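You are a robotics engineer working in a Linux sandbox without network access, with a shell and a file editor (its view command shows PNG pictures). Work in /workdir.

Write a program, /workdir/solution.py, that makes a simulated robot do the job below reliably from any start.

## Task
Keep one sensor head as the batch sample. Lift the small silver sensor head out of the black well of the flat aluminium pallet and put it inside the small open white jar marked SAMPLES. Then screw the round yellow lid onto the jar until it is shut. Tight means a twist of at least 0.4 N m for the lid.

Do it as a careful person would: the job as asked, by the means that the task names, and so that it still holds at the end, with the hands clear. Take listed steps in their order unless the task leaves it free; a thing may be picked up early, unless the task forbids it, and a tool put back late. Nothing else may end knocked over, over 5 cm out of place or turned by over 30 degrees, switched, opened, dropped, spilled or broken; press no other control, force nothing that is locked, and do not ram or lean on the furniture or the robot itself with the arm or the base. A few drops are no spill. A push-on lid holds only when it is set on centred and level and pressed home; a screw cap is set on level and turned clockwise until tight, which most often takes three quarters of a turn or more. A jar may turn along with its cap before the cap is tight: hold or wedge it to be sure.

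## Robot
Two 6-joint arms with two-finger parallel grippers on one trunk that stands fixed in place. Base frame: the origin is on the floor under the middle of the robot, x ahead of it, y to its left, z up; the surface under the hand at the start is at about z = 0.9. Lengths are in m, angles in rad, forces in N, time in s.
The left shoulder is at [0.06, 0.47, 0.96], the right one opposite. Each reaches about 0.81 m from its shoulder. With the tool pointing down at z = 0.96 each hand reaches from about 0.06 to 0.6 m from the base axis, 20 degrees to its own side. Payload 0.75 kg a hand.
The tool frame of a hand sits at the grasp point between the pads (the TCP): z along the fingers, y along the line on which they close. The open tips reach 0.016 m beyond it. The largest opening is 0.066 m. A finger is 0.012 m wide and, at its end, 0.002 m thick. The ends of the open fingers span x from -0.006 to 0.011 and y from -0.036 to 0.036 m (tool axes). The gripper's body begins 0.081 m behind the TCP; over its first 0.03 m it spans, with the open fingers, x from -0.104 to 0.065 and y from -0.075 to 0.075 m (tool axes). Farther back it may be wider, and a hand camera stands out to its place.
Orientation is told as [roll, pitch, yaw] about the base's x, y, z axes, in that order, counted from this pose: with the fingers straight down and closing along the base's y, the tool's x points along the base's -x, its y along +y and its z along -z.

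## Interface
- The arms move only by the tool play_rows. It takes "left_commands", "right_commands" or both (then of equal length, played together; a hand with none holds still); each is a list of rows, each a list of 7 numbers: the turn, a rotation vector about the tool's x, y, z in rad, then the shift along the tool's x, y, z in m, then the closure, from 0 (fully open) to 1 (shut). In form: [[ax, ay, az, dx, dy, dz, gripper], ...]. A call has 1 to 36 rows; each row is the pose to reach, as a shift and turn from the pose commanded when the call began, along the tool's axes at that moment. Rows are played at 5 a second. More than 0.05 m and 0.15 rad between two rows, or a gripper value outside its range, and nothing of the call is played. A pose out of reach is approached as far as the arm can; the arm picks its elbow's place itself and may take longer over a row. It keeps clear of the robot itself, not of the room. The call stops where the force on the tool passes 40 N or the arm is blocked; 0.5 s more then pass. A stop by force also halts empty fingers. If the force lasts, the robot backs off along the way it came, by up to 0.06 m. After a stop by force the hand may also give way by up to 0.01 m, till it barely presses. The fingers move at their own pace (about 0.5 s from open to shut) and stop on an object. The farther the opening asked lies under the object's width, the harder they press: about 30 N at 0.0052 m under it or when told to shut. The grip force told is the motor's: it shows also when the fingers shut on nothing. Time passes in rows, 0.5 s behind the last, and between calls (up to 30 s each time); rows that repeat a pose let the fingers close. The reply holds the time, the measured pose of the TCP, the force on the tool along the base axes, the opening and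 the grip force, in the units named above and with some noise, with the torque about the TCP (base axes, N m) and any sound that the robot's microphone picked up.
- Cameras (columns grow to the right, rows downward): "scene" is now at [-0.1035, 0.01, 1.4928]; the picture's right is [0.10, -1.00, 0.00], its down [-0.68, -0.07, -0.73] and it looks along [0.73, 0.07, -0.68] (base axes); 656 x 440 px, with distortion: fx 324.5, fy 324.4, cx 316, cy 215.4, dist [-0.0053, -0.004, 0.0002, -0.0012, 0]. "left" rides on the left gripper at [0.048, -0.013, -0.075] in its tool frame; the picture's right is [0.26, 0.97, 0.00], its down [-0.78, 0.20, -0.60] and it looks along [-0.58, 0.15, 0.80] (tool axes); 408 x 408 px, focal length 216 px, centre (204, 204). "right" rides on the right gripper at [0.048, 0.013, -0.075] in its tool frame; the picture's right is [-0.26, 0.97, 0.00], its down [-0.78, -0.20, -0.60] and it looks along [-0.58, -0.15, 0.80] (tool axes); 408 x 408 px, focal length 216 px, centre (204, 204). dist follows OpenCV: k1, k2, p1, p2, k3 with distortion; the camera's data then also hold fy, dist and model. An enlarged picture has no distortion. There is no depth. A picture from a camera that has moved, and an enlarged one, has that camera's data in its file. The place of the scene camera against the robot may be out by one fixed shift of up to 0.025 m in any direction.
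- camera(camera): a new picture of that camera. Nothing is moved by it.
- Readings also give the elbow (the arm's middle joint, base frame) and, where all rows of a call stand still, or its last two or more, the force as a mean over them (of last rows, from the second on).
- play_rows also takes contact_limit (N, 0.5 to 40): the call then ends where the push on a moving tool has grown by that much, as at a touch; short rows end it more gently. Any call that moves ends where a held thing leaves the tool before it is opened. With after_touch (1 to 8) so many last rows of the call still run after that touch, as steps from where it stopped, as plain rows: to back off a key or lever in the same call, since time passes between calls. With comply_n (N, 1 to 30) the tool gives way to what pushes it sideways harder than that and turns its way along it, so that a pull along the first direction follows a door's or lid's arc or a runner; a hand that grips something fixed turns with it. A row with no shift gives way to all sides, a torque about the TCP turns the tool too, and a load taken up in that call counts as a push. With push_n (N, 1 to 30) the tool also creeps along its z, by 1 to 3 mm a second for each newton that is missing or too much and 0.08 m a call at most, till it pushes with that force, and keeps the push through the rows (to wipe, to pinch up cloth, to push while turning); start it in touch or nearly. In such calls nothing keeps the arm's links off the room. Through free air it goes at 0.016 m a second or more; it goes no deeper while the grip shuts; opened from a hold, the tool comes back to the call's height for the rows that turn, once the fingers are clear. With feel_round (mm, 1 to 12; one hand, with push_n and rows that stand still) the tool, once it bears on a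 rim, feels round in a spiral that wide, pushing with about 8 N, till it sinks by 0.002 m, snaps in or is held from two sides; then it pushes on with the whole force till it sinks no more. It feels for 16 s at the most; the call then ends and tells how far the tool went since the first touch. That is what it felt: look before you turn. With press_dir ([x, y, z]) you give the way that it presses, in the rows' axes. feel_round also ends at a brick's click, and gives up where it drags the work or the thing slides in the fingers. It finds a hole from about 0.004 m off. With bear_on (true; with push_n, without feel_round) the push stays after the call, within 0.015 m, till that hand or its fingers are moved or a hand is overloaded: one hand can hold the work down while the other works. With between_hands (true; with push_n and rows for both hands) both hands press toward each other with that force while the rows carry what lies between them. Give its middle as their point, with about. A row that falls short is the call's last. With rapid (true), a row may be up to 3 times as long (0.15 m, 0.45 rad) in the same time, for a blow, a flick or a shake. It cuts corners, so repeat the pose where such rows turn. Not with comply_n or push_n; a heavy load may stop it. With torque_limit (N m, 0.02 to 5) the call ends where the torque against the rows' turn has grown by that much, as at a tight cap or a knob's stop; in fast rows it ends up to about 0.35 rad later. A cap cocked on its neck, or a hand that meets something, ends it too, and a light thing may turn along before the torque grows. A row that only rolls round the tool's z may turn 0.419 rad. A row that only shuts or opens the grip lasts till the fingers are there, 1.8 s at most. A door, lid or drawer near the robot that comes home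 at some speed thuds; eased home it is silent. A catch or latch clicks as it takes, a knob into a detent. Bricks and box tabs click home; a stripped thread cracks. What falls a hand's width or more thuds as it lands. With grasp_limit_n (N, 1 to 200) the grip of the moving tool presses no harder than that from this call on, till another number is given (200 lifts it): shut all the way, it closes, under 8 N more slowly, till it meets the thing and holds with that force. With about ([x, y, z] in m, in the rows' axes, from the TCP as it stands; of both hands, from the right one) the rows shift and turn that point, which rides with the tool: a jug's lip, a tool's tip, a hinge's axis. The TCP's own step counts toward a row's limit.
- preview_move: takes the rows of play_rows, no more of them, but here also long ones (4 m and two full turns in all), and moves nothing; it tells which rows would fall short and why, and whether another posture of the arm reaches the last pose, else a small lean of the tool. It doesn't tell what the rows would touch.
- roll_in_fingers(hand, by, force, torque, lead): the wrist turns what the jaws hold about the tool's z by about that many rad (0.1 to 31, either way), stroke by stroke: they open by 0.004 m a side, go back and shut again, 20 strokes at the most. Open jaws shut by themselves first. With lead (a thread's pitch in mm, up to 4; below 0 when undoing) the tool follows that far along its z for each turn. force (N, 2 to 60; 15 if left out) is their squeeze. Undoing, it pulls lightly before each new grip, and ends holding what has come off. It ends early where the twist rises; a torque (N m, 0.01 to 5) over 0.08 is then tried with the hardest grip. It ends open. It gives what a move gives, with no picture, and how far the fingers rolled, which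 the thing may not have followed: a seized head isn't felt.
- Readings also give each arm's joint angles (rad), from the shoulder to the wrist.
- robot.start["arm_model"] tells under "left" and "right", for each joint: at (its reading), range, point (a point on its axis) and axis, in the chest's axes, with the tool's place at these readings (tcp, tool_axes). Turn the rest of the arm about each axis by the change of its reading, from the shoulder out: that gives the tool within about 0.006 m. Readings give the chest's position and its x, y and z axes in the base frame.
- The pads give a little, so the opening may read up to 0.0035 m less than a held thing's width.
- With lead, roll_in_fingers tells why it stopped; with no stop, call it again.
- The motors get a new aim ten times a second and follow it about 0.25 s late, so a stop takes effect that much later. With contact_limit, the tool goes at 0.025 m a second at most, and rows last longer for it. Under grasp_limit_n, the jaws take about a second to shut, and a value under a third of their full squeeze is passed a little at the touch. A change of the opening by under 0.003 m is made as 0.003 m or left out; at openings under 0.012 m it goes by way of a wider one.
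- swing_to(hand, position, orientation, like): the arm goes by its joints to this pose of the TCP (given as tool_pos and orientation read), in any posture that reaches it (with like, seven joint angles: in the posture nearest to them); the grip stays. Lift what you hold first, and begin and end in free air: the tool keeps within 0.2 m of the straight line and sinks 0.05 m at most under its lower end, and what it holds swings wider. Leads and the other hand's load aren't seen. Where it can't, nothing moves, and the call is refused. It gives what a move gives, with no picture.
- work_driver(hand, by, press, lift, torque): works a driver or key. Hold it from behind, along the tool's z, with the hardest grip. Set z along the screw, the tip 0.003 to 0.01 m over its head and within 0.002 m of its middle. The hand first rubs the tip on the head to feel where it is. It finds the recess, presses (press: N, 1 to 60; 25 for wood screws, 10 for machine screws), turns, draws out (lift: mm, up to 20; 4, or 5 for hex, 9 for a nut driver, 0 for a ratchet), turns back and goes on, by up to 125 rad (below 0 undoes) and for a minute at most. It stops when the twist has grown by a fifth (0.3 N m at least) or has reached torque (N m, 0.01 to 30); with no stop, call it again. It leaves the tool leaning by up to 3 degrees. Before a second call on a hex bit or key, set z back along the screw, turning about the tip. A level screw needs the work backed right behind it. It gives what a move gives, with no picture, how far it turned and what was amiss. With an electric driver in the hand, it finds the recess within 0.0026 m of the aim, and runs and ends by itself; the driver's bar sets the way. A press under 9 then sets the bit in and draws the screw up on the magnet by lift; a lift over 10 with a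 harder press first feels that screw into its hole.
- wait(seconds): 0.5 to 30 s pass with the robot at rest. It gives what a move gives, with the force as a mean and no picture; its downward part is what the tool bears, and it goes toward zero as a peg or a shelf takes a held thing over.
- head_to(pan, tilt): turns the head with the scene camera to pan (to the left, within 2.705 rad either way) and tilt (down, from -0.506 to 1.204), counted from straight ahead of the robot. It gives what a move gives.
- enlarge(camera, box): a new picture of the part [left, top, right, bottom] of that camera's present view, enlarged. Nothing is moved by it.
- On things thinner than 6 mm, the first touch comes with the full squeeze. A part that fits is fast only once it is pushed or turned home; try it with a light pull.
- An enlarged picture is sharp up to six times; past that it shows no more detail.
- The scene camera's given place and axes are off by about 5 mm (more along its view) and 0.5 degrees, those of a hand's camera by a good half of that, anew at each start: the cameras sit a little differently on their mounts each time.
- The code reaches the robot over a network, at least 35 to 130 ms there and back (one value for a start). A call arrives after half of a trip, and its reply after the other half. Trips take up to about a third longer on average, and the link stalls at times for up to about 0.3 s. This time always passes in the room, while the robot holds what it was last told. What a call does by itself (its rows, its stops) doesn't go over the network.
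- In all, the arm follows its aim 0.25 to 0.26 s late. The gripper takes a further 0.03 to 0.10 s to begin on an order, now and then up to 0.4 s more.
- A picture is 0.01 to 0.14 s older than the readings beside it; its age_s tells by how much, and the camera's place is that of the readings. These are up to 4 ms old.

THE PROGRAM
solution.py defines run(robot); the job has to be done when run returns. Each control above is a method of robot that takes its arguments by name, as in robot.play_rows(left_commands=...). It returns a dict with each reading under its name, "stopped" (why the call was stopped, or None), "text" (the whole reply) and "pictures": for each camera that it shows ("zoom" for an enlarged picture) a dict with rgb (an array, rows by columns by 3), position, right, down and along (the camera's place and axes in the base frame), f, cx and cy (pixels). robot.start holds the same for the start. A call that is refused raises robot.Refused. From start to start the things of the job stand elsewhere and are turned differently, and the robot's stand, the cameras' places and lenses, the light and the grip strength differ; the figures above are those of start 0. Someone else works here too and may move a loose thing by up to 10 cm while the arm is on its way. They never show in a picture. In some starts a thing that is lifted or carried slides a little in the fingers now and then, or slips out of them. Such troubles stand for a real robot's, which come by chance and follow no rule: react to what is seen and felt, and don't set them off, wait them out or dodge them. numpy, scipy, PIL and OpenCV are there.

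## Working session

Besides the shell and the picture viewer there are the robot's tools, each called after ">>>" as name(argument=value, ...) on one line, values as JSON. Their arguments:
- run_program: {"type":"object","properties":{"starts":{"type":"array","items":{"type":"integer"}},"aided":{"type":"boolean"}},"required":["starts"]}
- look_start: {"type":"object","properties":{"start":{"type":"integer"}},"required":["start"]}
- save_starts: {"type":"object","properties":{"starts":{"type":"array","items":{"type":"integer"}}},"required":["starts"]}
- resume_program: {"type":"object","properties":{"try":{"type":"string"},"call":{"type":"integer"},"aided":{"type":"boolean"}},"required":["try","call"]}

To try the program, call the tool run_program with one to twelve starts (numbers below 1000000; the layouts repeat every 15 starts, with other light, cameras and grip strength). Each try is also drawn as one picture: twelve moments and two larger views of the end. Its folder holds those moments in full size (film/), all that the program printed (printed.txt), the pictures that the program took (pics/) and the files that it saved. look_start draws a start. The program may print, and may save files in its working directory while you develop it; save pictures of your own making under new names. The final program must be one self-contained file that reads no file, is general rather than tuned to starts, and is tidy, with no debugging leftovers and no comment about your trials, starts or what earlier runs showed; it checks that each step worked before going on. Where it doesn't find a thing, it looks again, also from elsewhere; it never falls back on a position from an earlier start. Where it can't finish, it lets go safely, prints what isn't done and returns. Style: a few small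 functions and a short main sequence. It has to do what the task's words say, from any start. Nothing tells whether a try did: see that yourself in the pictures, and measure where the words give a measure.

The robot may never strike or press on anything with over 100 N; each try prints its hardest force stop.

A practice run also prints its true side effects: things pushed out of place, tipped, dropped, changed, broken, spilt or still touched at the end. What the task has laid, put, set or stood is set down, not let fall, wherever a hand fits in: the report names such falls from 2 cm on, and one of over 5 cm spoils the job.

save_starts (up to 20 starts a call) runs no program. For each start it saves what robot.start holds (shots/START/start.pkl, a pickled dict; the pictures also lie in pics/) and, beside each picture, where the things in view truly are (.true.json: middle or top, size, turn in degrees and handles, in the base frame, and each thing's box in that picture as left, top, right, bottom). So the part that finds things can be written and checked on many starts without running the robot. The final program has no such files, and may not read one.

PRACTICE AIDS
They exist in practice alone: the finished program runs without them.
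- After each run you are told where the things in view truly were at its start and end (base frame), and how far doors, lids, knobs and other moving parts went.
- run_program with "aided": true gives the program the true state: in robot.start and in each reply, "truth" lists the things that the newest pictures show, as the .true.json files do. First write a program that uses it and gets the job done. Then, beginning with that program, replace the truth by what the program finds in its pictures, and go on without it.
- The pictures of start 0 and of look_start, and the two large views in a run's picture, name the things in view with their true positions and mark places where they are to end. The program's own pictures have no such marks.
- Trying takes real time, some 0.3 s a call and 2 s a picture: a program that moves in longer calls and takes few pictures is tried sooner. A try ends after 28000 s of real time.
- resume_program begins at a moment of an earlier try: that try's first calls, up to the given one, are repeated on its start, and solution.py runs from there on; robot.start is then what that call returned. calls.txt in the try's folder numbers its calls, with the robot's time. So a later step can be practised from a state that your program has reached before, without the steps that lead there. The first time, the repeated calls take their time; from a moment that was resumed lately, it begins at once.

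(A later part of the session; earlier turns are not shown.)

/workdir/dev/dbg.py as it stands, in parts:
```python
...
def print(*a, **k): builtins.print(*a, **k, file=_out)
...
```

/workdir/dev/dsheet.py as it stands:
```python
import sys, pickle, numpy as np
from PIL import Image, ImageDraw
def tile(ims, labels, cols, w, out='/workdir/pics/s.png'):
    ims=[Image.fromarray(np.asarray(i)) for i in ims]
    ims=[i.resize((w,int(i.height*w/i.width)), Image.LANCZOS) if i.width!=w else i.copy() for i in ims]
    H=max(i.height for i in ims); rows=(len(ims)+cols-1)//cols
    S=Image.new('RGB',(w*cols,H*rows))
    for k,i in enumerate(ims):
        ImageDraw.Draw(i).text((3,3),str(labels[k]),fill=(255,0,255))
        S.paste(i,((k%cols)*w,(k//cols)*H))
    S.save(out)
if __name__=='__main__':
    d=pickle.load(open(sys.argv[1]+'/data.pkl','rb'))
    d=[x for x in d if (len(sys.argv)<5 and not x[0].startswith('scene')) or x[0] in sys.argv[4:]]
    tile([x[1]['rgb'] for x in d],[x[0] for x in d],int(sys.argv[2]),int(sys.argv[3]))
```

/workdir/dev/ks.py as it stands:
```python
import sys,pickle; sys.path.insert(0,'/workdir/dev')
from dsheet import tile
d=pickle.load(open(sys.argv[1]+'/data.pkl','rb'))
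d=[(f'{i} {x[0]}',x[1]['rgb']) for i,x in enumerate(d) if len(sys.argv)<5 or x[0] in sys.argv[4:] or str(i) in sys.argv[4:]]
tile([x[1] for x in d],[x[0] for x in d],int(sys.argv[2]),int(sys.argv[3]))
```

```bash
cd /workdir/dev; cat p3_task.py
```

```text
# For each thing: how to spot it, how to fit it, how wide a view it needs, and the heights of its top over the table.
THINGS = {"lid": (spot_lid, fit_lid, 0.035, LID_H + np.array([0, -0.01, 0.01])),
          "jar": (spot_jar, fit_jar, 0.04, JAR_H + np.array([0, -0.01, 0.01])),
          "shut jar": (spot_lid, fit_raised_lid, 0.035, SHUT_H + np.array([0, -0.01, 0.01])),
          "sensor head": (spot_head, fit_head, 0.03, HEAD_SIZE[2] + np.array([WELL_H, 0]))}


def leaning(arm, place, lean):
    """A hand that leans back toward its shoulder with its camera on top, clear of the last joint's stop."""
    return attitude(arm.heading(place) + np.pi + (0.35 if arm.name == "right" else -0.35), lean)


def reaching(arm, places, facings):
    """The first of these attitudes in which the arm reaches the places, else the last."""
    return next((facing for facing in facings if np.max(arm.overreach(places, facing)) < 0), facings[-1])


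class Cell:
    """The two arms, where the things were last seen, and which steps are done."""

    def __init__(self, robot):
        self.robot, self.left, self.right = robot, Arm(robot, "left"), Arm(robot, "right")
        self.tops, self.done, self.jar_moved, self.offset = {}, set(), np.zeros(3), None
        self.head_taken = self.head_missed = False
        self.asides = cycle(0.0008 * np.array([[0, 0, 0], [1, 0, 0], [-1, 0, 0], [0, 1, 0], [0, -1, 0]]))
        robot.head_to(pan=0, tilt=0.85)
        for thing in ("sensor head", "lid", "jar"):
            self.survey(thing)
        if "sensor head" in self.tops:
            self.tops["pallet"] = self.tops["sensor head"].copy()

    def park(self, arm):
        """Out of the way; a hand that holds something waits over where it took it."""
        place, facing = (arm.taken[0] + 0.08 * UP, arm.taken[1]) if arm.holding else (np.array(PARKED[arm.name]), DOWN_POSE)
        if np.linalg.norm(arm.place - place) > 0.03:
            arm.travel(place, facing)

    def recover(self):
        """Note where a thing has slipped out, and give a stopped arm a known command again."""
        for arm in (self.left, self.right):
            if arm.load and not arm.holding:
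                self.tops[arm.load][:2] = arm.place[:2]
                arm.grip(OPENING)
            if arm.stopped:
                arm.travel(np.r_[arm.place[:2], arm.table + 0.14], arm.facing)
                arm.swing(arm.place, arm.facing)

    def survey(self, thing):
        """Look for the thing with the head's camera."""
        spot, _, _, heights = THINGS[thing]
        self.park(self.left)
        self.park(self.right)
        scene = self.robot.camera(camera="scene")["pictures"]["scene"]
        for y in (-0.13, 0.13) if thing == "sensor head" else (0.13, -0.13):
            middle = np.array([0.42, y, TABLE + heights[0]])
            pic = enlarge(self.robot, "scene", scene, middle, 0.22)
            if DEBUG: keep('scene', pic)
            top = spot(pic, middle, 0.17)
            if top is not None:
                if DEBUG: print('survey', thing, top)
                self.tops[thing] = top
                return True
        return False

    def guesses(self, thing):
        """Where to look: round where the thing was, round where the head's camera sees it, all over the work area."""
        around = np.array([[0, 0, 0], [0.05, 0, 0], [0, -0.06, 0], [0, 0.06, 0]])
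        if thing in self.tops:
            yield from self.tops[thing] + around
        if self.survey(thing):
            yield from self.tops[thing] + around
        for y, x in product((-0.25, -0.1, 0.05, 0.2), (0.33, 0.46)):
            yield np.array([x, y, TABLE + JAR_H])

    def sight(self, arm, thing, near, search=False):
        """The middle of the thing's top and its axis by this arm's camera, or None."""
        spot, fit, radius, heights = THINGS[thing]
        if search:
            near = spot(arm.look(), np.r_[near[:2], arm.table], 0.12, heights)
        found = None if near is None else fit(arm.zoom(near, radius), near)
        if found is None:
            return None if search else self.sight(arm, thing, near, search=True)
        top, axis = found
        if thing != "sensor head" and (abs(top[2] - arm.table - heights[0]) > 0.02 or axis[2] < 0.97):
            return None
        if thing in ("lid", "jar"):
            arm.level(axis)
            top = arm.place + rot(np.cross(axis, UP)) @ (top - arm.place)
            arm.table = top[2] - heights[0]
        self.note(thing, top)
        if DEBUG: print('sight', arm.name, thing, top, 'axis', axis, 'rel', top - arm.place)
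        return top, axis

    def note(self, thing, top):
        """Keep where a hand has seen the thing. The first such sight shows how far out the head's camera is."""
        if self.offset is None:
            offset = (top - self.tops.get(thing, top)) * [1, 1, 0]
            self.offset = offset * (np.linalg.norm(offset) < 0.05)
            self.tops = {name: place + self.offset for name, place in self.tops.items()}
        self.tops[thing] = top
        if thing == "shut jar":
            self.tops["jar"] = top - (SHUT_H - JAR_H) * UP

    def find(self, arm, *things):
        """Bring the arm near one of these things, which share a place. Returns which it is, its top and its axis."""
        self.park(self.left if arm is self.right else self.right)
        if not arm.holding and arm.closure:
            arm.grip(OPENING)
        for near in self.guesses(things[0]):
            facing = leaning(arm, near, 0.55)
            arm.travel(near - facing @ HOVER, facing)
            for thing in things if arm.calibrate() else ():
                found = self.sight(arm, thing, near, search=True)
                if found:
                    return thing, *found
        raise Trouble(f"the {things[0]} can't be found")

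    def follow(self, arm, thing, within=0.015):
        """A new look at the thing, which should still be about where it was."""
        before = self.tops[thing]
        found = self.sight(arm, thing, before)
        check(found and np.linalg.norm((found[0] - before)[:2]) < within, f"the {thing} has been moved")
        return found[0]

    def hover(self, arm, thing, facing):
        """Take up the working attitude well over the thing, and look from there."""
        arm.travel(self.tops[thing] - facing @ HOVER, facing)
        return self.follow(arm, thing, within=0.03)

    def close_in(self, arm, thing, facing, pinch):
        """Bring this point of the tool just over the thing, looking again on the way down."""
        top = self.hover(arm, thing, facing)
        for gap in (0.04, 0.014, 0.014, 0.014):
            arm.settle(top + gap * UP - facing @ pinch, facing, within=gap / 12, step=0.015)
            before, top = top, self.follow(arm, thing)
            if gap < 0.02 and np.linalg.norm((top - before) * [1, 1, 0.3]) < 0.002:
                break
        check(np.linalg.norm((arm.place + arm.facing @ pinch - top)[:2]) < 0.006, f"the {thing} is out of reach")
        return top

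    def take(self, arm, thing, facing, pinch, depth, width):
        """Shut the fingers on the thing, this deep under its top."""
        top = self.close_in(arm, thing, facing, pinch)
        arm.settle(top - depth * UP - facing @ pinch, facing, within=0.0012, step=0.008)
        arm.seize(thing, width)
        return top


def strain(cell, thing, tops):
    """How far the thing, standing there, lies beyond the reach of the hands that have to work on it."""
    left = cell.left.overreach(tops + 0.014 * UP, DOWN_POSE)
    right = cell.right.overreach(tops - 0.015 * UP, leaning(cell.right, cell.tops[thing], 0.7))
    return left - 0.01 if thing == "lid" else np.maximum(left, right)


def free_spot(cell, thing):
    """The nearest place, with a free way to it, at which the hands can work on the thing."""
    top = cell.tops[thing]
    spots = top + np.mgrid[-0.2:0.2:0.005, -0.2:0.2:0.005, 0:1].reshape(3, -1).T
    faults = [strain(cell, thing, spots) + 0.015, min(top[0], FRONT) - spots[:, 0]]
    for other, radius in (cell.tops.get("pallet"), 0.16), (cell.tops.get("jar" if thing == "lid" else "lid"), 0.08):
        if other is not None:
            room = np.linalg.norm((np.linspace(top, spots, 12) - other)[..., :2], axis=-1) - radius
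            faults += [-room[-1], -room.min(0) - 0.015]
    return spots[np.argmin(np.linalg.norm(spots - top, axis=1) + 10 * np.maximum(faults, 0).sum(0))]


def shift(cell, thing, way):
    """Carry a thing low over the table, with whichever hand reaches both ends better."""
    ends = cell.tops[thing] + np.array([0 * way, way])
    arm = min((cell.left, cell.right), key=lambda arm: arm.overreach(ends, leaning(arm, ends[0], 0.55)).max())
    facing = reaching(arm, ends, [leaning(arm, ends[0], lean) for lean in (0.3, 0.42, 0.55)])
    depth, width = (0.004, 2 * LID_R) if thing == "lid" else (THINGS[thing][3][0] - 0.018, 2 * JAR_R)
    if DEBUG: print('shift', thing, way, arm.name)
    if arm.holding:
        arm.put_back()
    _, top, _ = cell.find(arm, thing)
    check(np.linalg.norm((top - ends[0])[:2]) < 0.03, f"the {thing} has been moved")
    cell.take(arm, thing, facing, FINGERTIP_PINCH, depth, width)
    start = arm.place
    try:
        arm.move(start + 0.008 * UP, facing, step=0.008)
        arm.settle(start + way + 0.008 * UP, facing, within=0.004, step=0.015)
    finally:
        way = (arm.place - start) * [1, 1, 0]
        cell.tops[thing], cell.jar_moved = cell.tops[thing] + way, cell.jar_moved + way * (thing != "lid")
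        arm.set_down(start + way, facing)


def fetch(cell, arm, *things):
    """Find one of these things, and shift it if it is out of the hands' reach. Returns which it is."""
    thing, top, _ = cell.find(arm, *things)
    if DEBUG: print('overreach', arm.name, thing, '%.4f' % strain(cell, thing, top))
    if strain(cell, thing, top) > 0.004:
        shift(cell, thing, free_spot(cell, thing) - top)
        cell.find(arm, thing)
    return thing


def take_head(cell):
    """Take the head by its sides, or by its ends where a wall is in the way. After a miss, try the other way."""
    arm = cell.right
    _, top, length = cell.find(arm, "sensor head")
    by_ends = beside_wall(arm.zoom(top, 0.035), top, length) != cell.head_missed
    width = HEAD_SIZE[0 if by_ends else 1]
    aside = (np.arctan2(length[1], length[0]) - arm.heading(top) + (0 if by_ends else np.pi / 2)) % np.pi - np.pi / 2
    yaw = arm.heading(top) + np.pi + np.copysign(max(abs(aside), 0.2), aside)
    facing = reaching(arm, top, [attitude(yaw, lean) for lean in (0.5, 0.58, 0.65)])
    arm.grip(width + 0.023)
    top = cell.close_in(arm, "sensor head", facing, FINGERTIP_PINCH)
    arm.grip(width + 0.01)
    arm.settle(top + 0.003 * UP - facing @ FINGERTIP_PINCH, facing, within=0.0015, step=0.005)
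    arm.lower(top - 0.003 * UP - facing @ FINGERTIP_PINCH, give=0.0015)
    cell.head_missed = not cell.head_missed
    arm.seize("sensor head", width)
    cell.head_taken, cell.head_missed = True, False


def over_jar(arm, mouth):
    """The attitude in which the right hand works over the jar's mouth."""
    return reaching(arm, mouth, [leaning(arm, mouth, lean) for lean in (0.5, 0.6, 0.7)])


def head_in_jar(cell):
    """Look down into the jar."""
    arm, above = cell.right, cell.tops["jar"] + 0.04 * UP
    facing = over_jar(arm, above)
    arm.settle(above - facing @ FINGERTIP_PINCH, facing, within=0.005, step=0.01)
    arm.grip(OPENING)
    mouth = cell.follow(arm, "jar")
    return jar_filled(arm.zoom(mouth, 0.02), mouth)


def aim_head(arm, mouth, facing):
    """The tool's place that puts the held head in the mouth. The first look is from behind, where more of the rim shows."""
    offset, ahead = facing @ FINGERTIP_PINCH, unit(facing[:, 0] * [1, 1, 0])
    for back, gap in (0.01, 0.022), (0, 0.019):
        arm.settle(mouth + gap * UP - offset - back * ahead, facing, within=0.0015, step=0.01)
        pic, pinch = arm.zoom(mouth, 0.04), arm.place + arm.facing @ FINGERTIP_PINCH
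        seen = fit_hidden_jar(jar_edges(pic, mouth, arm.fingers() + [circle(pinch, UP, 0.013)[0]]), mouth)
        check(seen is not None or not back, "the jar has been moved")
        mouth = mouth if seen is None else np.r_[seen[:2], mouth[2]]
        head = fit_head(pic, pinch + 0.002 * UP)
        offset = pinch - arm.place + ((head[0] - pinch) @ ahead * ahead if head else 0)
        if DEBUG: print('held head', head and (head[0] - pinch) @ arm.facing, 'mouth', mouth - pinch)
    return mouth - 0.001 * UP - offset


def bag_head(cell):
    arm = cell.right
    fetch(cell, arm, "jar")
    if DEBUG and EMPTY and not cell.head_taken: print('EMPTY', head_in_jar(cell))
    if not arm.holding:
        if cell.head_taken and head_in_jar(cell):
            return
        take_head(cell)
        check(strain(cell, "jar", cell.find(arm, "jar")[1]) < 0.012, "the jar has been moved out of reach")
    facing = over_jar(arm, cell.tops["jar"])
    arm.settle(cell.tops["jar"] - facing @ [0.035, 0, 0.055], facing, within=0.003, step=0.01)
    place = aim_head(arm, cell.follow(arm, "jar"), facing)
    arm.lower(place, give=0.006)
    if DEBUG: arm.zoom(cell.tops['jar'], 0.04); cell.robot.tell('sensor head', 'sample jar')
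    arm.grip(arm["width"] + 0.005)
    cell.tops["sensor head"][:2] = place[:2]
    check(head_in_jar(cell), "the sensor head hasn't landed in the jar")


def take_lid(cell):
    """Take the lid from the table, with the fingers clear of the jar."""
    arm = cell.left
    fetch(cell, arm, "lid")
    heading, away = arm.heading(cell.tops["lid"]), cell.tops["lid"] - cell.tops["jar"]
    facing = attitude(heading + (np.arctan2(away[1], away[0]) - heading + 0.3) % np.pi - 0.3)
    cell.take(arm, "lid", facing, AXIS_PINCH, 0.0045, 2 * LID_R)


def held_lid(arm):
    """The middle of the held lid's foot, in the tool's frame."""
    near = arm.place + arm.facing @ [0, 0, 0.007]
    found = fit_raised_lid(arm.zoom(near, 0.035), near, -arm.facing[:, 2], LID_H, arm.fingers())
    if DEBUG and found: print('held', (found[0] - arm.place) @ arm.facing, found[1] @ arm.facing)
    if not found or found[1] @ arm.facing[:, 2] > -np.cos(0.08):
        arm.put_back()
        raise Trouble("the lid has slid in the fingers")
    return (found[0] - LID_H * found[1] - arm.place) @ arm.facing


def under_lid(arm, mouth, foot):
    """The jar's mouth by what shows of its ring under the held lid; None unless it stands on the table there."""
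    rims = [circle(arm.place + arm.facing @ (foot - [0, 0, up]), arm.facing[:, 2], LID_R + 0.0015)[0] for up in (0, LID_H)]
    seen = fit_hidden_jar(jar_edges(arm.zoom(mouth, 0.04), mouth, arm.fingers() + [np.vstack(rims)])[1:], mouth)
    if DEBUG and seen is not None: print('off', arm.place + arm.facing @ foot - seen, seen - mouth)
    return seen if seen is not None and abs(seen[2] - mouth[2]) < 0.007 else None


def centre_lid(arm, mouth, foot):
    """Bring this point of the tool just over the mouth. Returns where the mouth was last seen."""
    arm.settle(mouth + 0.012 * UP - arm.facing @ foot, leaning(arm, mouth, 0), within=0.0015, step=0.01)
    for look in range(5):
        mouth = under_lid(arm, mouth, foot)
        check(mouth is not None, "the jar has been moved")
        aim = mouth + 0.0045 * UP - arm.facing @ foot
        if not look:
            arm.lower(aim, give=0.005)
        elif np.linalg.norm((aim - arm.place)[:2]) < 0.0006:
            break
        arm.adjust(np.r_[aim[:2], arm.place[2]], 0.0005)
    return mouth


def lid_is_loose(arm, mouth, foot):
    """Lift the lid a little. A seated lid takes the jar along, which is then set down again."""
    low = arm.place
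    arm.settle(low + 0.014 * UP, arm.facing, within=0.002, step=0.005)
    loose = under_lid(arm, mouth, foot) is not None
    if not loose:
        arm.lower(low - 0.006 * UP, give=0.005)
    return loose


def seat_lid(arm, mouth, foot):
    """Press the lid onto the neck and give it its first half turn, as far as the jar stays put."""
    arm.lower(mouth - 0.013 * UP - arm.facing @ foot, give=0.008)
    sunk = mouth[2] - (arm.place + arm.facing @ foot)[2]
    if DEBUG: print('sunk %.4f' % sunk); arm.look(); arm.robot.tell('lid', 'sample jar')
    check(sunk > 0.0055 or not lid_is_loose(arm, mouth, foot), "the lid doesn't go onto the neck")
    try:
        arm.roll(3.2)
        arm.nudge(arm.place + 0.001 * UP, 0.0005)
    finally:
        arm.grip(OPENING)
    arm.move(arm.place + 0.035 * UP, arm.facing, step=0.01)
    if DEBUG: arm.look(); arm.robot.tell('lid', 'sample jar')


def start_lid(cell):
    arm = cell.left
    thing = fetch(cell, arm, "jar", "shut jar")
    facing = leaning(arm, cell.tops[thing], 0)
    if thing == "shut jar":
        mouth = cell.take(arm, thing, facing, AXIS_PINCH, 0.004, 2 * LID_R) - 0.009 * UP
        if not lid_is_loose(arm, mouth, AXIS_PINCH + [0, 0, 0.008]):
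            return arm.set_down(*arm.taken)
        arm.load = "lid"
    elif not arm.holding:
        take_lid(cell)
    mouth = cell.hover(arm, "jar", facing)
    arm.settle(mouth - facing @ [0.035, 0, 0.05], facing, within=0.003, step=0.01)
    mouth, foot = cell.follow(arm, "jar"), held_lid(arm) + next(cell.asides)
    seat_lid(arm, centre_lid(arm, mouth, foot), foot)
    cell.tops["shut jar"] = np.r_[mouth[:2], arm.table + SHUT_H]


def hold_tilted_jar(arm, top, axis, facing):
    """Take the body of the jar, which the other hand holds by its lid."""
    arm.grip(OPENING)
    for back in (0.12, 0.07, 0.045):
        arm.settle(top - 0.038 * axis - back * facing[:, 2], facing, within=back / 20)
        if back < 0.1:
            top = spot_tilted_lid(arm.zoom(top - 0.01 * axis, 0.055), top, axis)
            check(top is not None, "the tilted jar can't be seen")
    arm.settle(top - 0.038 * axis - facing @ [0.003, 0, 0.008], facing, within=0.002, step=0.01)
    arm.seize("shut jar", 2 * JAR_R)


def turn_tight(arm):
    """Turn the lid in short strokes, taking a new grip between them. Tells whether the wrist has felt it tight."""
    turned, firm = 0.2, 0
    for _ in range(80):
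        step = 0.14 if arm.twist < 0.2 else 0.07
        arm.roll(step)
        turned, firm = turned + step, firm + (arm.twist > FIRM_TWIST)
        if DEBUG: print('twist %.2f %.2f lag %.3f' % (turned, arm.twist, (arm.joints - arm.aim)[5]))
        if firm > (1 if arm.twist > FULL_TWIST else 7):
            if DEBUG: print('twist final %.2f lag %.3f' % (arm.twist, (arm.joints - arm.aim)[5]))
            arm.roll(-0.05)
            return True
        if turned > (0.9 if arm.twist < 0.2 else 1.4):
            arm.grip(0.054)
            arm.roll(-turned)
            arm.seize("shut jar", 2 * LID_R)
            turned = 0
    return False


def tighten_lid(cell):
    """The hands don't both fit round the upright jar, so one tilts it by the lid for the other to hold."""
    left, right = cell.left, cell.right
    fetch(cell, left, "shut jar")
    facing = leaning(right, cell.tops["shut jar"], 0.7)
    toward = unit(facing[:, 2] * [1, 1, 0])
    upright, tilt = attitude(np.arctan2(-toward[1], -toward[0]) + 0.3), rot(TILT * np.cross(UP, toward))
    top = cell.take(left, "shut jar", upright, AXIS_PINCH, 0.004, 2 * LID_R)
    start, axis = left.place, tilt @ UP
    tilted = top - SHUT_H * UP + (JAR_R * np.sin(TILT) + 0.002) * UP + SHUT_H * axis
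    try:
        left.move(start + 0.004 * UP, upright, step=0.005)
        left.settle(tilted + tilt @ (start - top), tilt @ upright, within=0.002)
        hold_tilted_jar(right, tilted + (right.table - left.table) * UP, axis, facing)
        if DEBUG: right.look(); cell.robot.tell('lid', 'sample jar')
        tight = turn_tight(left)
        if DEBUG: right.look(); cell.robot.tell('lid', 'sample jar')
        check(tight, "the lid hasn't taken the thread")
        cell.done.add(shut_jar)
    finally:
        if np.linalg.norm(right.place - tilted) < 0.1:
            right.grip(OPENING)
            right.move(right.place - 0.08 * facing[:, 2], facing, step=0.015)
        cell.park(right)
        left.set_down(start, tilt.T @ left.facing)


def shut_jar(cell):
    start_lid(cell)
    if DEBUG: print('== tighten_lid', len(cell.robot.log) - 1)
    tighten_lid(cell)


def return_jar(cell):
    """See that the jar stands upright, and put it back if it has been shifted far."""
    if np.linalg.norm(cell.jar_moved) > 0.03:
        shift(cell, "shut jar", -cell.jar_moved)
    cell.find(min((cell.left, cell.right), key=lambda arm: np.linalg.norm(arm.place - cell.tops["shut jar"])), "shut jar")


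STEPS = {bag_head: "the sensor head isn't in the jar", shut_jar: "the lid isn't screwed tight onto the jar",
         return_jar: "the jar hasn't been seen to stand shut in its place"}


def main(robot):
    cell = Cell(robot)
    for _ in range(14):
        try:
            cell.recover()
            for step in [step for step in STEPS if step not in cell.done]:
                if DEBUG: print('==', step.__name__, len(robot.log) - 1)
                step(cell)
                cell.done.add(step)
            break
        except (Trouble, robot.Refused) as trouble:
            print("TROUBLE:", trouble)
            if DEBUG: cell.left.look(); cell.right.look(); keep('scene', robot.camera(camera='scene')['pictures']['scene']); robot.tell('lid', 'sample jar', 'sensor head')
    for arm in (cell.left, cell.right) * 2:
        with suppress(Trouble, robot.Refused):
            cell.recover()
            if arm.holding:
                arm.put_back()
            cell.park(arm)
    if DEBUG: keep('scene', robot.camera(camera='scene')['pictures']['scene']); print('END'); robot.tell('lid', 'sample jar', 'sensor head')
    for step in STEPS:
        if step not in cell.done:
            print("Not done:", STEPS[step])
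```

```bash
cd /workdir; cat dev/an26.py; cat dev/sum.sh; for d in runs/027_*; do echo $d; grep -E "^held \[|^sunk|TROUBLE" $d/dbg.txt; done
```

```text
import sys,glob,re,ast,numpy as np
np.set_printoptions(precision=1,suppress=True,linewidth=200)
V=lambda s:np.array([float(x) for x in s.split()])
for run in sorted(sum([glob.glob('/workdir/runs/%s_*'%a) for a in sys.argv[1:]],[])):
    L=open(run+'/dbg.txt').read().split('\n'); nd=[]; k=0
    for i,l in enumerate(L):
        if l.startswith('held ['): foot,ax=[V(x) for x in re.findall(r'\[(.*?)\]',l)]; n=0
        if l.startswith('off ['): off=V(re.findall(r'\[(.*?)\]',l)[0]); nd=[]; n+=1
        if l.startswith('   nd'): nd.append(V(re.findall(r'\[(.*?)\]',l)[0]))
        if l.startswith('sunk'):
            a,b=[ast.literal_eval(x[x.index('{'):]) for x in L[i+1:i+3]]
            # first nudge that stays behind
            c=next((e for e in nd if e[2]>2),nd[-1])
            print(run[-11:],l[5:],'tilt',a['tilt'],b['tilt'],'d',1000*(np.array(a['centre'])-b['centre'])[:2],'z',round(1000*a['centre'][2]-900),'| ax',100*ax[:2],'looks',n,'off',1000*off,'at touch',c[:2],'end',nd[-1][:2])
#!/bin/bash
# sum.sh NNN : brief account of each try of a run
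for d in /workdir/runs/$1_*; do echo "--- $(basename $d)"; grep -E '^(TROUBLE|STOP|Not done|shift|sunk|twist final)' $d/dbg.txt | sed 's/  */ /g; s/\[ /[/g; s/ \]/]/g; s/\([0-9]\.[0-9]\{4\}\)[0-9]*/\1/g; s/^TROUBLE: the/!/' | cut -c1-90 | uniq -c | sed 's/^ *1 //; s/^ *//' | paste -sd'|' ; tail -4 $d/printed.txt 2>/dev/null | cut -c1-200; done
runs/027_start42
held [-0.0002 -0.0002  0.0057] [-0.0311 -0.013  -0.9994]
sunk 0.0060
runs/027_start43
TROUBLE: the jar has been moved
held [0.0007 0.0002 0.0054] [-0.0056  0.0191 -0.9998]
sunk 0.0056
runs/027_start44
TROUBLE: the sensor head has been moved
held [0.0002 0.0002 0.0058] [-0.0213 -0.0066 -0.9998]
sunk 0.0060
runs/027_start45
held [0.0007 0.0004 0.0057] [-0.0193  0.0069 -0.9998]
sunk 0.0056
runs/027_start46
held [0.0003 0.0001 0.0081] [ 0.0008  0.0049 -1.    ]
sunk 0.0052
runs/027_start47
held [ 0.001  -0.0005  0.0069] [-0.0405 -0.0263 -0.9988]
sunk 0.0001
TROUBLE: the lid doesn't go onto the neck
held [ 0.0006 -0.0004  0.0069] [-0.1289 -0.017  -0.9915]
TROUBLE: the lid has slid in the fingers
held [ 0.0009 -0.0006  0.0059] [-0.0317 -0.0267 -0.9991]
sunk 0.0001
TROUBLE: the lid doesn't go onto the neck
held [ 0.0008 -0.0007  0.006 ] [-0.0414 -0.0283 -0.9987]
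sunk 0.0035
TROUBLE: the lid doesn't go onto the neck
held [ 0.0009 -0.0009  0.006 ] [ 0.0579 -0.0383 -0.9976]
sunk 0.0041
runs/027_start48
TROUBLE: the jar has been moved
held [-0.0004 -0.0001  0.006 ] [-0.0159 -0.006  -0.9999]
sunk 0.0055
runs/027_start49
held [ 0.0002 -0.0002  0.0084] [ 0.0134  0.0009 -0.9999]
sunk 0.0054
runs/027_start50
TROUBLE: the sensor head has been moved
held [-0.0002 -0.0004  0.0058] [-0.0253 -0.0104 -0.9996]
sunk 0.0054
TROUBLE: the lid doesn't go onto the neck
held [-0.0002 -0.0004  0.0058] [ 0.0677 -0.0179 -0.9975]
sunk 0.0045
TROUBLE: the lid doesn't go onto the neck
held [-0.0002 -0.0004  0.0059] [ 0.0583 -0.0195 -0.9981]
sunk 0.0046
TROUBLE: the lid doesn't go onto the neck
held [-0.0003 -0.0003  0.0059] [ 0.0495 -0.0202 -0.9986]
sunk 0.0040
runs/027_start51
held [ 0.0014 -0.0002  0.0089] [-0.0232 -0.0174 -0.9996]
sunk 0.0045
TROUBLE: the fingers have missed the shut jar
```

```bash
cd /workdir; python dev/an26.py 024 027 | cut -c1-200; ls runs | sed 's/_.*//' | uniq -c | tail -8
```

```text
024_start33 0.0064 tilt 2 2 d [ 1. -1.] z 49 | ax [-0.8 -0.8] looks 3 off [-0.3  0.2  5.6] at touch [0.1 0.4] end [0.3 0.3]
024_start36 0.0054 tilt 2 2 d [ 1. -1.] z 49 | ax [-1.3 -0.1] looks 2 off [-0.2 -0.3  3.7] at touch [ 0.1 -0.2] end [ 0.3 -0.4]
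024_start37 0.0052 tilt 2 2 d [ 1. -1.] z 49 | ax [-2.3 -0.9] looks 5 off [ 0.2 -0.2  2.2] at touch [-0.4  0.8] end [-0.  -0.3]
024_start38 0.0055 tilt 2 2 d [ 0. -1.] z 49 | ax [-0.9 -0.6] looks 2 off [0.1 0.5 4.7] at touch [0.3 0.4] end [0.5 0.2]
024_start39 0.0019 tilt 2 2 d [ 0. -1.] z 53 | ax [-1.1 -1.7] looks 2 off [-0.4 -0.1  5.3] at touch [-1.4  0.1] end [-0.5 -0. ]
024_start39 0.0053 tilt 4 4 d [ 1. -2.] z 49 | ax [ 2.8 -1.9] looks 2 off [-0.3  0.2  6.4] at touch [ 0.3 -0.1] end [-0.2  1. ]
024_start40 -0.0005 tilt 2 2 d [-1.  0.] z 54 | ax [-1.1 -1.1] looks 2 off [ 0.  -0.1  3.6] at touch [-0.3 -0.4] end [ 0.  -0.5]
024_start40 0.0056 tilt 2 2 d [ 0. -1.] z 49 | ax [-1.8 -0.7] looks 2 off [ 0.3 -0.1  6.3] at touch [ 2.  -1.3] end [-0.6  0.3]
024_start41 0.0063 tilt 2 2 d [ 0. -1.] z 49 | ax [-0.8  1.2] looks 2 off [-0.4  0.4  5.4] at touch [ 0.2 -0.5] end [ 0.4 -0.8]
027_start42 0.0060 tilt 3 3 d [ 1. -1.] z 49 | ax [-3.1 -1.3] looks 3 off [0.2 0.2 7.7] at touch [ 1.1 -1.4] end [-0.2 -0.3]
027_start43 0.0056 tilt 2 2 d [ 0. -1.] z 49 | ax [-0.6  1.9] looks 5 off [ 0.1 -0.2  4.7] at touch [ 0.8 -0.2] end [ 0.4 -1.4]
027_start44 0.0060 tilt 2 2 d [ 1. -1.] z 49 | ax [-2.1 -0.7] looks 2 off [-0.5  0.2  4.2] at touch [-0.   0.4] end [0.1 0.1]
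027_start45 0.0056 tilt 2 2 d [0. 0.] z 49 | ax [-1.9  0.7] looks 2 off [ 0.1 -0.   4.1] at touch [ 0.4 -0. ] end [ 0.7 -0.2]
027_start46 0.0052 tilt 3 3 d [ 0. -1.] z 49 | ax [0.1 0.5] looks 2 off [ 0.  -0.2  3.9] at touch [ 0.3 -0.4] end [ 0.6 -0.2]
027_start47 0.0001 tilt 3 2 d [0. 1.] z 53 | ax [-4.  -2.6] looks 3 off [ 0.2 -0.4  4.1] at touch [-0.3  0.2] end [ 0.7 -0. ]
027_start47 0.0001 tilt 2 2 d [-1.  0.] z 54 | ax [-3.2 -2.7] looks 2 off [-0.2  0.4  3.6] at touch [ 0.5 -1. ] end [ 0.7 -0.9]
027_start47 0.0035 tilt 8 1 d [ 1. -1.] z 50 | ax [-4.1 -2.8] looks 2 off [0.4 0.2 3. ] at touch [ 0.4 -0.2] end [ 0.5 -0.8]
027_start47 0.0041 tilt 6 6 d [ 1. -3.] z 50 | ax [ 5.8 -3.8] looks 2 off [-0.1  0.1  2.8] at touch [0.  0.2] end [ 0.8 -0.6]
027_start48 0.0055 tilt 3 3 d [ 1. -1.] z 49 | ax [-1.6 -0.6] looks 5 off [ 0.1 -0.9  2.6] at touch [-0.2 -0.1] end [ 0.2 -0.4]
027_start49 0.0054 tilt 4 4 d [ 1. -1.] z 49 | ax [1.3 0.1] looks 5 off [-1.4  1.8  0.7] at touch [ 0.3 -0.2] end [ 0.2 -0.2]
027_start50 0.0054 tilt 7 1 d [ 0. -1.] z 50 | ax [-2.5 -1. ] looks 2 off [0.  0.3 5.7] at touch [ 0.9 -1.1] end [ 0.2 -0.9]
027_start50 0.0045 tilt 8 2 d [ 0. -1.] z 50 | ax [ 6.8 -1.8] looks 4 off [-0.5 -0.1  5.8] at touch [-0.3 -0.1] end [-0.6  0.7]
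027_start50 0.0046 tilt 7 1 d [ 0. -1.] z 50 | ax [ 5.8 -1.9] looks 4 off [-0.1 -0.1  6.3] at touch [-0.9  0.1] end [-0.7 -0. ]
027_start50 0.0040 tilt 4 4 d [ 1. -2.] z 49 | ax [ 5. -2.] looks 3 off [-0.  -0.5  2.7] at touch [-0.  -0.6] end [-0.1  0.7]
027_start51 0.0045 tilt 3 3 d [ 1. -1.] z 49 | ax [-2.3 -1.7] looks 5 off [ 0.1 -0.2  4.1] at touch [-0.1  0.3] end [ 0.5 -0.1]
      4 020
      3 021
      8 022
      6 023
      8 024
      1 025
      1 026
     10 027
```

```bash
cd /workdir; n=$(grep -n "missed the shut" runs/027_start51/dbg.txt | cut -d: -f1); sed -n "$((n-42)),$((n+5))p" runs/027_start51/dbg.txt | cut -c1-210
```

```text
  mv l t=211 to [0.3212 0.0188 0.9624] err [-0.3 -0.4  1. ] rot [-2. -2. -4.] lead [  2 -50   5   2  -8  -3] el 1.05 Fz 2.6 w 0.0657
  mv l t=213 to [0.3202 0.0184 0.9674] err [ 0.9 -1.9  1.8] rot [-7. -3.  2.] lead [  1  -7 -13   1   5   2] el 1.03 Fz -6.0 w 0.0426
  mv l t=216 to [0.3244 0.0469 0.9709] err [-0.1  1.6  1.2] rot [  0. -12.  -2.] lead [ -5 -41  -4   8   0  -2] el 1.61 Fz -1.9 w 0.0426
   nd err [-0.6  1.   1.8] step [ 0.  9. -0.] lead [ -4 -41  -4   8  -1  -2] q5 0.93 Fz -3.5
  mv r t=222 to [ 0.3108 -0.0507  1.0208] err [ 0.6 -2.3  1. ] rot [-3.  6. -3.] lead [  7   1 -14   4 -12   2] el 1.78 Fz -4.6 w 0.066
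  mv r t=224 to [ 0.3155 -0.0188  0.9826] err [-0.9 -0.2 -1. ] rot [-5. -3.  8.] lead [  6   0 -14   7 -15  -4] el 1.74 Fz -1.4 w 0.066
tilted score 1.9027171 [-0.007  0.009  0.003]
  mv r t=225 to [0.3109 0.0062 0.9665] err [ 0.2  0.6 -0.9] rot [3. 0. 1.] lead [  6  -2 -15  -9 -10  11] el 1.69 Fz -0.9 w 0.066
tilted score 1.9027476 [-0.001  0.002  0.   ]
  mv r t=227 to [0.313  0.0295 0.9362] err [-1.   0.8  0.9] rot [  8.   9. -11.] lead [  5   0 -18  -3  -4   5] el 1.65 Fz 1.9 w 0.066
   nd err [ 0.4  0.7 -0.1] step [  0. -15.  -0.] lead [  4  -3 -16  -9  -2   7] q5 0.48 Fz 0.0
   TRUE lid {'centre': [0.324, 0.045, 0.96], 'yaw': 165.0, 'tilt': 29, 'foot_top_z': [0.943, 0.977]}
   TRUE sample jar {'centre': [0.322, 0.034, 0.939], 'yaw': -132.0, 'tilt': 29, 'foot_top_z': [0.901, 0.977]}
twist 0.34 0.09 lag 0.006
twist 0.48 -0.01 lag 0.006
twist 0.62 0.13 lag 0.012
twist 0.76 0.13 lag 0.010
twist 0.90 0.12 lag 0.006
twist 0.14 0.04 lag 0.011
twist 0.28 0.08 lag 0.013
twist 0.42 0.07 lag 0.008
twist 0.56 0.16 lag 0.010
twist 0.70 0.09 lag 0.011
twist 0.84 0.05 lag 0.008
twist 0.98 0.10 lag 0.009
twist 0.14 0.06 lag 0.004
twist 0.28 0.08 lag 0.004
twist 0.42 0.12 lag 0.009
twist 0.56 0.05 lag 0.008
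twist 0.70 0.09 lag 0.003
twist 0.84 0.12 lag 0.004
twist 0.98 0.15 lag 0.011
twist 0.14 0.12 lag 0.007
twist 0.28 0.03 lag 0.006
twist 0.42 0.05 lag 0.004
twist 0.56 0.00 lag 0.008
twist 0.70 0.02 lag 0.006
twist 0.84 0.02 lag -0.001
twist 0.98 0.10 lag 0.005
  mv r t=287 to [ 0.3059 -0.018   0.9949] err [ 1.4 -0.2 -9.2] rot [-17.  -0.   0.] lead [ -5 -40  -3   3  10   1] el 1.74 Fz -1.5 w 0.0657
  mv r t=292 to [ 0.28 -0.38  1.13] err [-3.1 -2.2  3.7] rot [10. -8. -5.] lead [  4 -23 -18  -4   6  -1] el 1.74 Fz -9.2 w 0.0657
  mv l t=296 to [0.3254 0.049  1.0323] err [-0.6 -0.1  0.4] rot [-4. -2. -5.] lead [  4  -3 -20  -3  12   6] el 1.03 Fz -8.4 w 0.066
TROUBLE: the fingers have missed the shut jar
   TRUE lid {'centre': [0.32, 0.024, 0.946], 'yaw': -55.0, 'tilt': 0, 'foot_top_z': [0.94, 0.952]}
   TRUE sample jar {'centre': [0.32, 0.024, 0.924], 'yaw': -132.0, 'tilt': 0, 'foot_top_z': [0.9, 0.948]}
   TRUE sensor head {'centre': [0.32, 0.034, 0.909], 'yaw': 100.0, 'tilt': 0, 'foot_top_z': [0.904, 0.914]}
== shut_jar 254
  mv l t=302 to [0.3068 0.1002 1.0174] err [-0.3  0.   4. ] rot [-8. -0.  3.] lead [ -4 -34  -1   4  -4   3] el 1.85 Fz 3.6 w 0.066
```

```bash
cd /workdir; cat > dev/an27.py <<'E'
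import pickle,sys,numpy as np
np.set_printoptions(precision=4,suppress=True,linewidth=200)
L=pickle.load(open(sys.argv[1]+'/log.pkl','rb'))
for i in range(int(sys.argv[2]),int(sys.argv[3])):
    n,kw,r=L[i]
    k=[x for x in kw if 'commands' in x]
    s=''
    if k: s='%s rows %d last %s'%(k[0][0],len(kw[k[0]]),np.array(kw[k[0]][-1]))
    print(i,n,'t',r.get('t'),s,'| Lw',r.get('left_width'),r.get('left_grasp_force'),'Rw',r.get('right_width'),r.get('right_grasp_force'),'LF',r.get('left_force'),r.get('stopped'), r.get('sound'))
E
python dev/an27.py runs/027_start51 222 256 | cut -c1-220
```

```text
222 play_rows t 249.6 l rows 3 last [ 0.0001 -0.      0.14    0.     -0.     -0.      1.    ] | Lw 0.0426 24.8 Rw 0.0508 25.2 LF [4.0, -5.6, -0.2] None None
223 play_rows t 251.0 l rows 3 last [0.     0.     0.     0.     0.     0.     0.1818] | Lw 0.0535 0.0 Rw 0.0508 24.8 LF [4.9, -6.2, 0.0] None None
224 play_rows t 253.4 l rows 9 last [-0.0008  0.     -0.98    0.      0.0001 -0.      0.1818] | Lw 0.0535 0.1 Rw 0.0508 25.1 LF [6.4, -6.3, -0.8] None None
225 play_rows t 254.8 l rows 3 last [0. 0. 0. 0. 0. 0. 1.] | Lw 0.0426 25.0 Rw 0.0508 25.5 LF [4.5, -3.8, 0.8] None None
226 play_rows t 256.0 l rows 3 last [ 0.0001 -0.      0.14    0.     -0.     -0.      1.    ] | Lw 0.0426 24.7 Rw 0.0508 24.9 LF [0.6, -0.8, -0.7] None None
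227 play_rows t 257.2 l rows 3 last [ 0.0001 -0.      0.14    0.     -0.     -0.      1.    ] | Lw 0.0426 25.0 Rw 0.0508 24.5 LF [2.3, -3.3, 0.1] None None
228 play_rows t 258.5 l rows 3 last [ 0.0001 -0.      0.14    0.     -0.     -0.      1.    ] | Lw 0.0426 25.1 Rw 0.0508 25.3 LF [2.0, -2.8, -0.6] None None
229 play_rows t 259.7 l rows 3 last [ 0.0001 -0.      0.14    0.     -0.     -0.      1.    ] | Lw 0.0426 24.7 Rw 0.0508 25.2 LF [1.8, -2.6, -0.3] None None
230 play_rows t 260.9 l rows 3 last [ 0.0001 -0.      0.14    0.     -0.     -0.      1.    ] | Lw 0.0426 25.4 Rw 0.0508 25.0 LF [-1.4, 1.2, 0.2] None None
231 play_rows t 262.1 l rows 3 last [ 0.0001 -0.      0.14    0.     -0.     -0.      1.    ] | Lw 0.0426 24.7 Rw 0.0508 25.4 LF [6.1, -4.6, 0.2] None None
232 play_rows t 263.3 l rows 3 last [ 0.0001 -0.      0.14    0.     -0.     -0.      1.    ] | Lw 0.0426 25.3 Rw 0.0508 25.3 LF [2.5, -0.7, 0.6] None None
233 play_rows t 264.7 l rows 3 last [0.     0.     0.     0.     0.     0.     0.1818] | Lw 0.0538 0.1 Rw 0.0508 24.7 LF [3.0, -2.8, -1.8] None None
234 play_rows t 267.1 l rows 9 last [-0.0008  0.     -0.98    0.      0.0001 -0.      0.1818] | Lw 0.0538 0.0 Rw 0.0508 24.7 LF [-2.6, 3.2, -6.8] None None
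235 play_rows t 268.5 l rows 3 last [0. 0. 0. 0. 0. 0. 1.] | Lw 0.0422 25.4 Rw 0.0508 25.1 LF [-0.8, 0.6, 0.2] None None
236 play_rows t 269.7 l rows 3 last [ 0.0001 -0.      0.14    0.     -0.     -0.      1.    ] | Lw 0.0422 25.4 Rw 0.0508 25.2 LF [1.0, 0.4, -0.1] None None
237 play_rows t 270.9 l rows 3 last [ 0.0001 -0.      0.14    0.     -0.     -0.      1.    ] | Lw 0.0422 25.0 Rw 0.0508 25.4 LF [3.6, -3.7, 0.1] None None
238 play_rows t 272.1 l rows 3 last [ 0.0001 -0.      0.14    0.     -0.     -0.      1.    ] | Lw 0.0422 25.0 Rw 0.0508 25.2 LF [-1.9, 1.3, 0.3] None None
239 play_rows t 273.4 l rows 3 last [ 0.0001 -0.      0.14    0.     -0.     -0.      1.    ] | Lw 0.0422 24.9 Rw 0.0508 25.5 LF [4.3, -5.1, 1.1] None None
240 play_rows t 274.6 l rows 3 last [ 0.0001 -0.      0.14    0.     -0.     -0.      1.    ] | Lw 0.0422 24.9 Rw 0.0508 24.9 LF [5.8, -5.9, 1.4] None None
241 play_rows t 275.8 l rows 3 last [ 0.0001 -0.      0.14    0.     -0.     -0.      1.    ] | Lw 0.0422 24.2 Rw 0.0508 25.0 LF [0.6, -3.1, 0.0] None None
242 play_rows t 277.0 l rows 3 last [ 0.0001 -0.      0.14    0.     -0.     -0.      1.    ] | Lw 0.0422 24.7 Rw 0.0508 24.9 LF [-1.8, 2.2, -0.4] None None
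243 play_rows t 278.5 l rows 3 last [0.     0.     0.     0.     0.     0.     0.1818] | Lw 0.0545 0.0 Rw 0.0508 25.1 LF [-0.9, 3.8, -3.8] None None
244 play_rows t 280.9 l rows 9 last [-0.0008  0.     -0.98    0.      0.0001 -0.      0.1818] | Lw 0.0545 0.1 Rw 0.0508 25.0 LF [0.5, -1.6, -2.8] None None
245 play_rows t 282.6 l rows 3 last [0. 0. 0. 0. 0. 0. 1.] | Lw 0.0 18.7 Rw 0.0508 24.7 LF [-1.4, 2.1, -2.3] None None
246 play_rows t 284.2 l rows 3 last [0.     0.     0.     0.     0.     0.     0.0394] | Lw 0.063 0.0 Rw 0.0508 25.1 LF [-2.5, 3.8, -3.8] None None
247 play_rows t 285.4 r rows 3 last [0. 0. 0. 0. 0. 0. 0.] | Lw 0.063 0.0 Rw 0.0657 0.1 LF [-2.0, 3.8, -3.5] None None
248 play_rows t 287.4 r rows 7 last [-0.0002 -0.0041  0.0045 -0.0009  0.0066 -0.0835  0.    ] | Lw 0.063 0.1 Rw 0.0657 0.0 LF [1.2, 0.0, -2.8] None None
249 play_rows t 292.1 r rows 20 last [ 0.5709 -0.5287 -1.6537 -0.184   0.0319 -0.3418  0.    ] | Lw 0.063 0.0 Rw 0.0657 0.0 LF [1.5, -1.1, -2.1] None None
250 play_rows t 293.3 l rows 3 last [0. 0. 0. 0. 0. 0. 0.] | Lw 0.066 0.2 Rw 0.0657 0.0 LF [4.4, -3.7, 1.7] None None
251 play_rows t 295.5 l rows 8 last [-0.2326  0.4446  0.0092 -0.0226 -0.0099 -0.0376  0.    ] | Lw 0.066 0.0 Rw 0.0657 0.0 LF [-10.6, 17.4, -8.4] None None
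252 camera t None  | Lw None None Rw None None LF None None None
253 camera t None  | Lw None None Rw None None LF None None None
254 camera t None  | Lw None None Rw None None LF None None None
255 play_rows t 301.6 l rows 26 last [ 0.8196  0.0748 -2.8719  0.0572  0.0023 -0.0022  0.    ] | Lw 0.066 0.1 Rw 0.0657 0.1 LF [10.5, -12.1, 3.6] None None
```

```bash
cd /workdir; cat > dev/an28.py <<'E'
import pickle,sys,glob,numpy as np
from scipy.spatial.transform import Rotation as R
np.set_printoptions(precision=1,suppress=True,linewidth=200)
D=np.diag([-1.,1,-1])
for run in sorted(sum([glob.glob('/workdir/runs/%s*'%a) for a in sys.argv[1:]],[])):
    L=pickle.load(open(run+'/log.pkl','rb')); out=[]; ref=None
    for i,(n,kw,r) in enumerate(L):
        if n!='play_rows': continue
        if r['right_width']>0.048 and r['right_grasp_force']>10 and r['left_width']<0.056 and abs(np.array(r['left_tool_pos'])-r['right_tool_pos']).max()<0.07:
            F=R.from_euler('xyz',r['left_orientation']).as_matrix()@D
            if ref is None: ref=(np.array(r['left_tool_pos']),np.array(r['right_tool_pos']),F); w0=r['left_width']
            if 'left_commands' in kw and len(kw['left_commands'])==3 and np.abs(np.array(kw['left_commands'])[-1,:6]).max()<1e-3 and kw['left_commands'][-1][6]==1:
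                out.append('%d L%.1f R%.1f w%.1f'%(i,1000*(r['left_tool_pos']-ref[0])@ref[2][:,2],1000*(r['right_tool_pos']-ref[1])@ref[2][:,2],1000*r['left_width']))
        elif r['right_width']>0.06: ref=None
    print(run[-11:],' | '.join(out))
E
python dev/an28.py 027 024; python dev/ks.py runs/027_start51 4 400 look >/dev/null 2>&1; grep -n "sight left shut jar" -A3 runs/027_start51/dbg.txt | head -30 | cut -c1-200
```

```text
024_start32 
024_start33 186 L-0.4 R-0.5 w42.6 | 196 L-1.5 R-0.8 w42.6
024_start36 212 L0.9 R0.1 w42.8
024_start37 173 L1.0 R0.4 w42.6
024_start38 195 L-1.4 R-1.5 w42.3 | 205 L-3.2 R-2.6 w42.6
024_start39 255 L0.6 R0.1 w42.3
024_start40 194 L-1.8 R-1.1 w42.4 | 204 L-3.6 R-1.2 w42.6
024_start41 173 L-0.9 R-0.8 w42.8 | 183 L-2.4 R-1.0 w42.8
027_start42 152 L1.2 R-0.3 w42.8 | 162 L1.5 R-0.3 w42.8 | 172 L2.4 R0.4 w42.8
027_start43 226 L-1.8 R-1.8 w42.5 | 236 L-3.1 R-2.0 w42.5
027_start44 180 L-0.6 R0.0 w42.3
027_start45 188 L-1.5 R0.2 w42.5
027_start46 177 L-1.1 R-1.3 w42.3 | 187 L-2.1 R-1.3 w42.7 | 197 L-2.7 R-1.0 w42.7 | 208 L-3.8 R-0.7 w42.3
027_start47 307 L1.0 R0.7 w42.3 | 317 L1.8 R1.4 w42.3 | 327 L2.4 R2.3 w42.7
027_start48 225 L-2.4 R-0.2 w42.6
027_start49 179 L-1.4 R-0.5 w42.8 | 189 L-2.9 R-0.7 w42.8 | 199 L-4.0 R-0.4 w42.4 | 209 L-4.6 R0.4 w42.1
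027_start50 339 L-1.4 R-1.9 w42.3
027_start51 215 L-1.3 R-0.9 w42.6 | 225 L-2.4 R-1.2 w42.6 | 235 L-3.5 R-1.0 w42.2 | 245 L-6.1 R1.8 w0.0
216:sight left shut jar [0.3286 0.0256 0.9587] axis [0.0266 0.0327 0.9991] rel [ 0.0214 -0.067  -0.0664]
217-overreach left shut jar -0.0185
218-  mv l t=203 to [0.3129 0.0277 1.0587] err [-1.5  0.9  2. ] rot [0. 2. 2.] lead [  2   0 -22  -4   8  -6] el 0.75 Fz -11.5 w 0.0657
219-outline share 1.0
220:sight left shut jar [0.322  0.0196 0.9551] axis [-0.0004 -0.0064  1.    ] rel [ 0.0106 -0.009  -0.1056]
221-  mv l t=205 to [0.3221 0.0191 1.0071] err [ 0.9 -0.4 -4.9] rot [4. 1. 0.] lead [-3 -5 -3 -2 -2 -5] el 0.90 Fz 6.6 w 0.0657
222-outline share 1.0
223:sight left shut jar [0.3212 0.0183 0.9545] axis [-0.0011 -0.0069  1.    ] rel [-0.0018 -0.0004 -0.0477]
224-  mv l t=206 to [0.3213 0.0178 0.9805] err [ 1.3 -0.2 -2.5] rot [5. 5. 2.] lead [  5 -46   6   2  -7   4] el 0.98 Fz 4.3 w 0.0657
225-   nd err [-1.6  0.7 -3.1] step [-5.  5.  4.] lead [  3 -50   2   0   4   3] q5 1.54 Fz 1.2
226-   nd err [-0.5  0.6 -1.8] step [-6. -5. -8.] lead [  3 -54   3  -2 -12   4] q5 1.54 Fz 0.0
--
229:sight left shut jar [0.3211 0.0193 0.9544] axis [0.0014 0.0311 0.9995] rel [-0.0008  0.0015 -0.0267]
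230-  mv l t=211 to [0.3212 0.0188 0.9624] err [-0.3 -0.4  1. ] rot [-2. -2. -4.] lead [  2 -50   5   2  -8  -3] el 1.05 Fz 2.6 w 0.0657
231-  mv l t=213 to [0.3202 0.0184 0.9674] err [ 0.9 -1.9  1.8] rot [-7. -3.  2.] lead [  1  -7 -13   1   5   2] el 1.03 Fz -6.0 w 0.0426
232-  mv l t=216 to [0.3244 0.0469 0.9709] err [-0.1  1.6  1.2] rot [  0. -12.  -2.] lead [ -5 -41  -4   8   0  -2] el 1.61 Fz -1.9 w 0.0426
--
281:sight left shut jar [0.325  0.0217 0.9547] axis [0.0431 0.0076 0.999 ] rel [ 0.0185 -0.0785 -0.0667]
282-overreach left shut jar -0.0186
283-  mv l t=305 to [0.3186 0.0561 1.0547] err [-0.5 -0.4  0.7] rot [ 4.  4. -2.] lead [ 3 -9 -7 -5 -1  5] el 0.95 Fz -9.0 w 0.066
284-outline share 0.8111111111111111
285:sight left shut jar [0.3216 0.0155 0.9525] axis [-0.0208  0.0106  0.9997] rel [ 0.0035 -0.0402 -0.1029]
286-  mv l t=307 to [0.3215 0.016  1.0045] err [-0.6  1.   0.1] rot [ 6. -0. -2.] lead [ 2 -8 -8 -1 -8  6] el 0.89 Fz -4.8 w 0.066
287-outline share 0.9888888888888889
288:sight left shut jar [0.3168 0.0143 0.9516] axis [ 0.0082 -0.0213  0.9997] rel [-0.0041 -0.0027 -0.053 ]
289-  mv l t=309 to [0.3167 0.0148 0.9776] err [ 1.3 -1.5 -6.5] rot [ 2.  4. -1.] lead [  4 -47  -1   2   1   9] el 1.00 Fz 4.4 w 0.066
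290-   nd err [ 0.2  0.1 -3.3] step [-13.   0.   9.] lead [  3 -53  -2   3  -1   8] q5 1.51 Fz -7.7
291-   nd err [ 0.1  0.4 -0.1] step [-6.  0. -0.] lead [  4 -55   2   2  -6   1] q5 1.52 Fz -4.0
--
293:sight left shut jar [0.3164 0.0149 0.9514] axis [ 0.0094 -0.0173  0.9998] rel [-0.0004 -0.0003 -0.0261]
```

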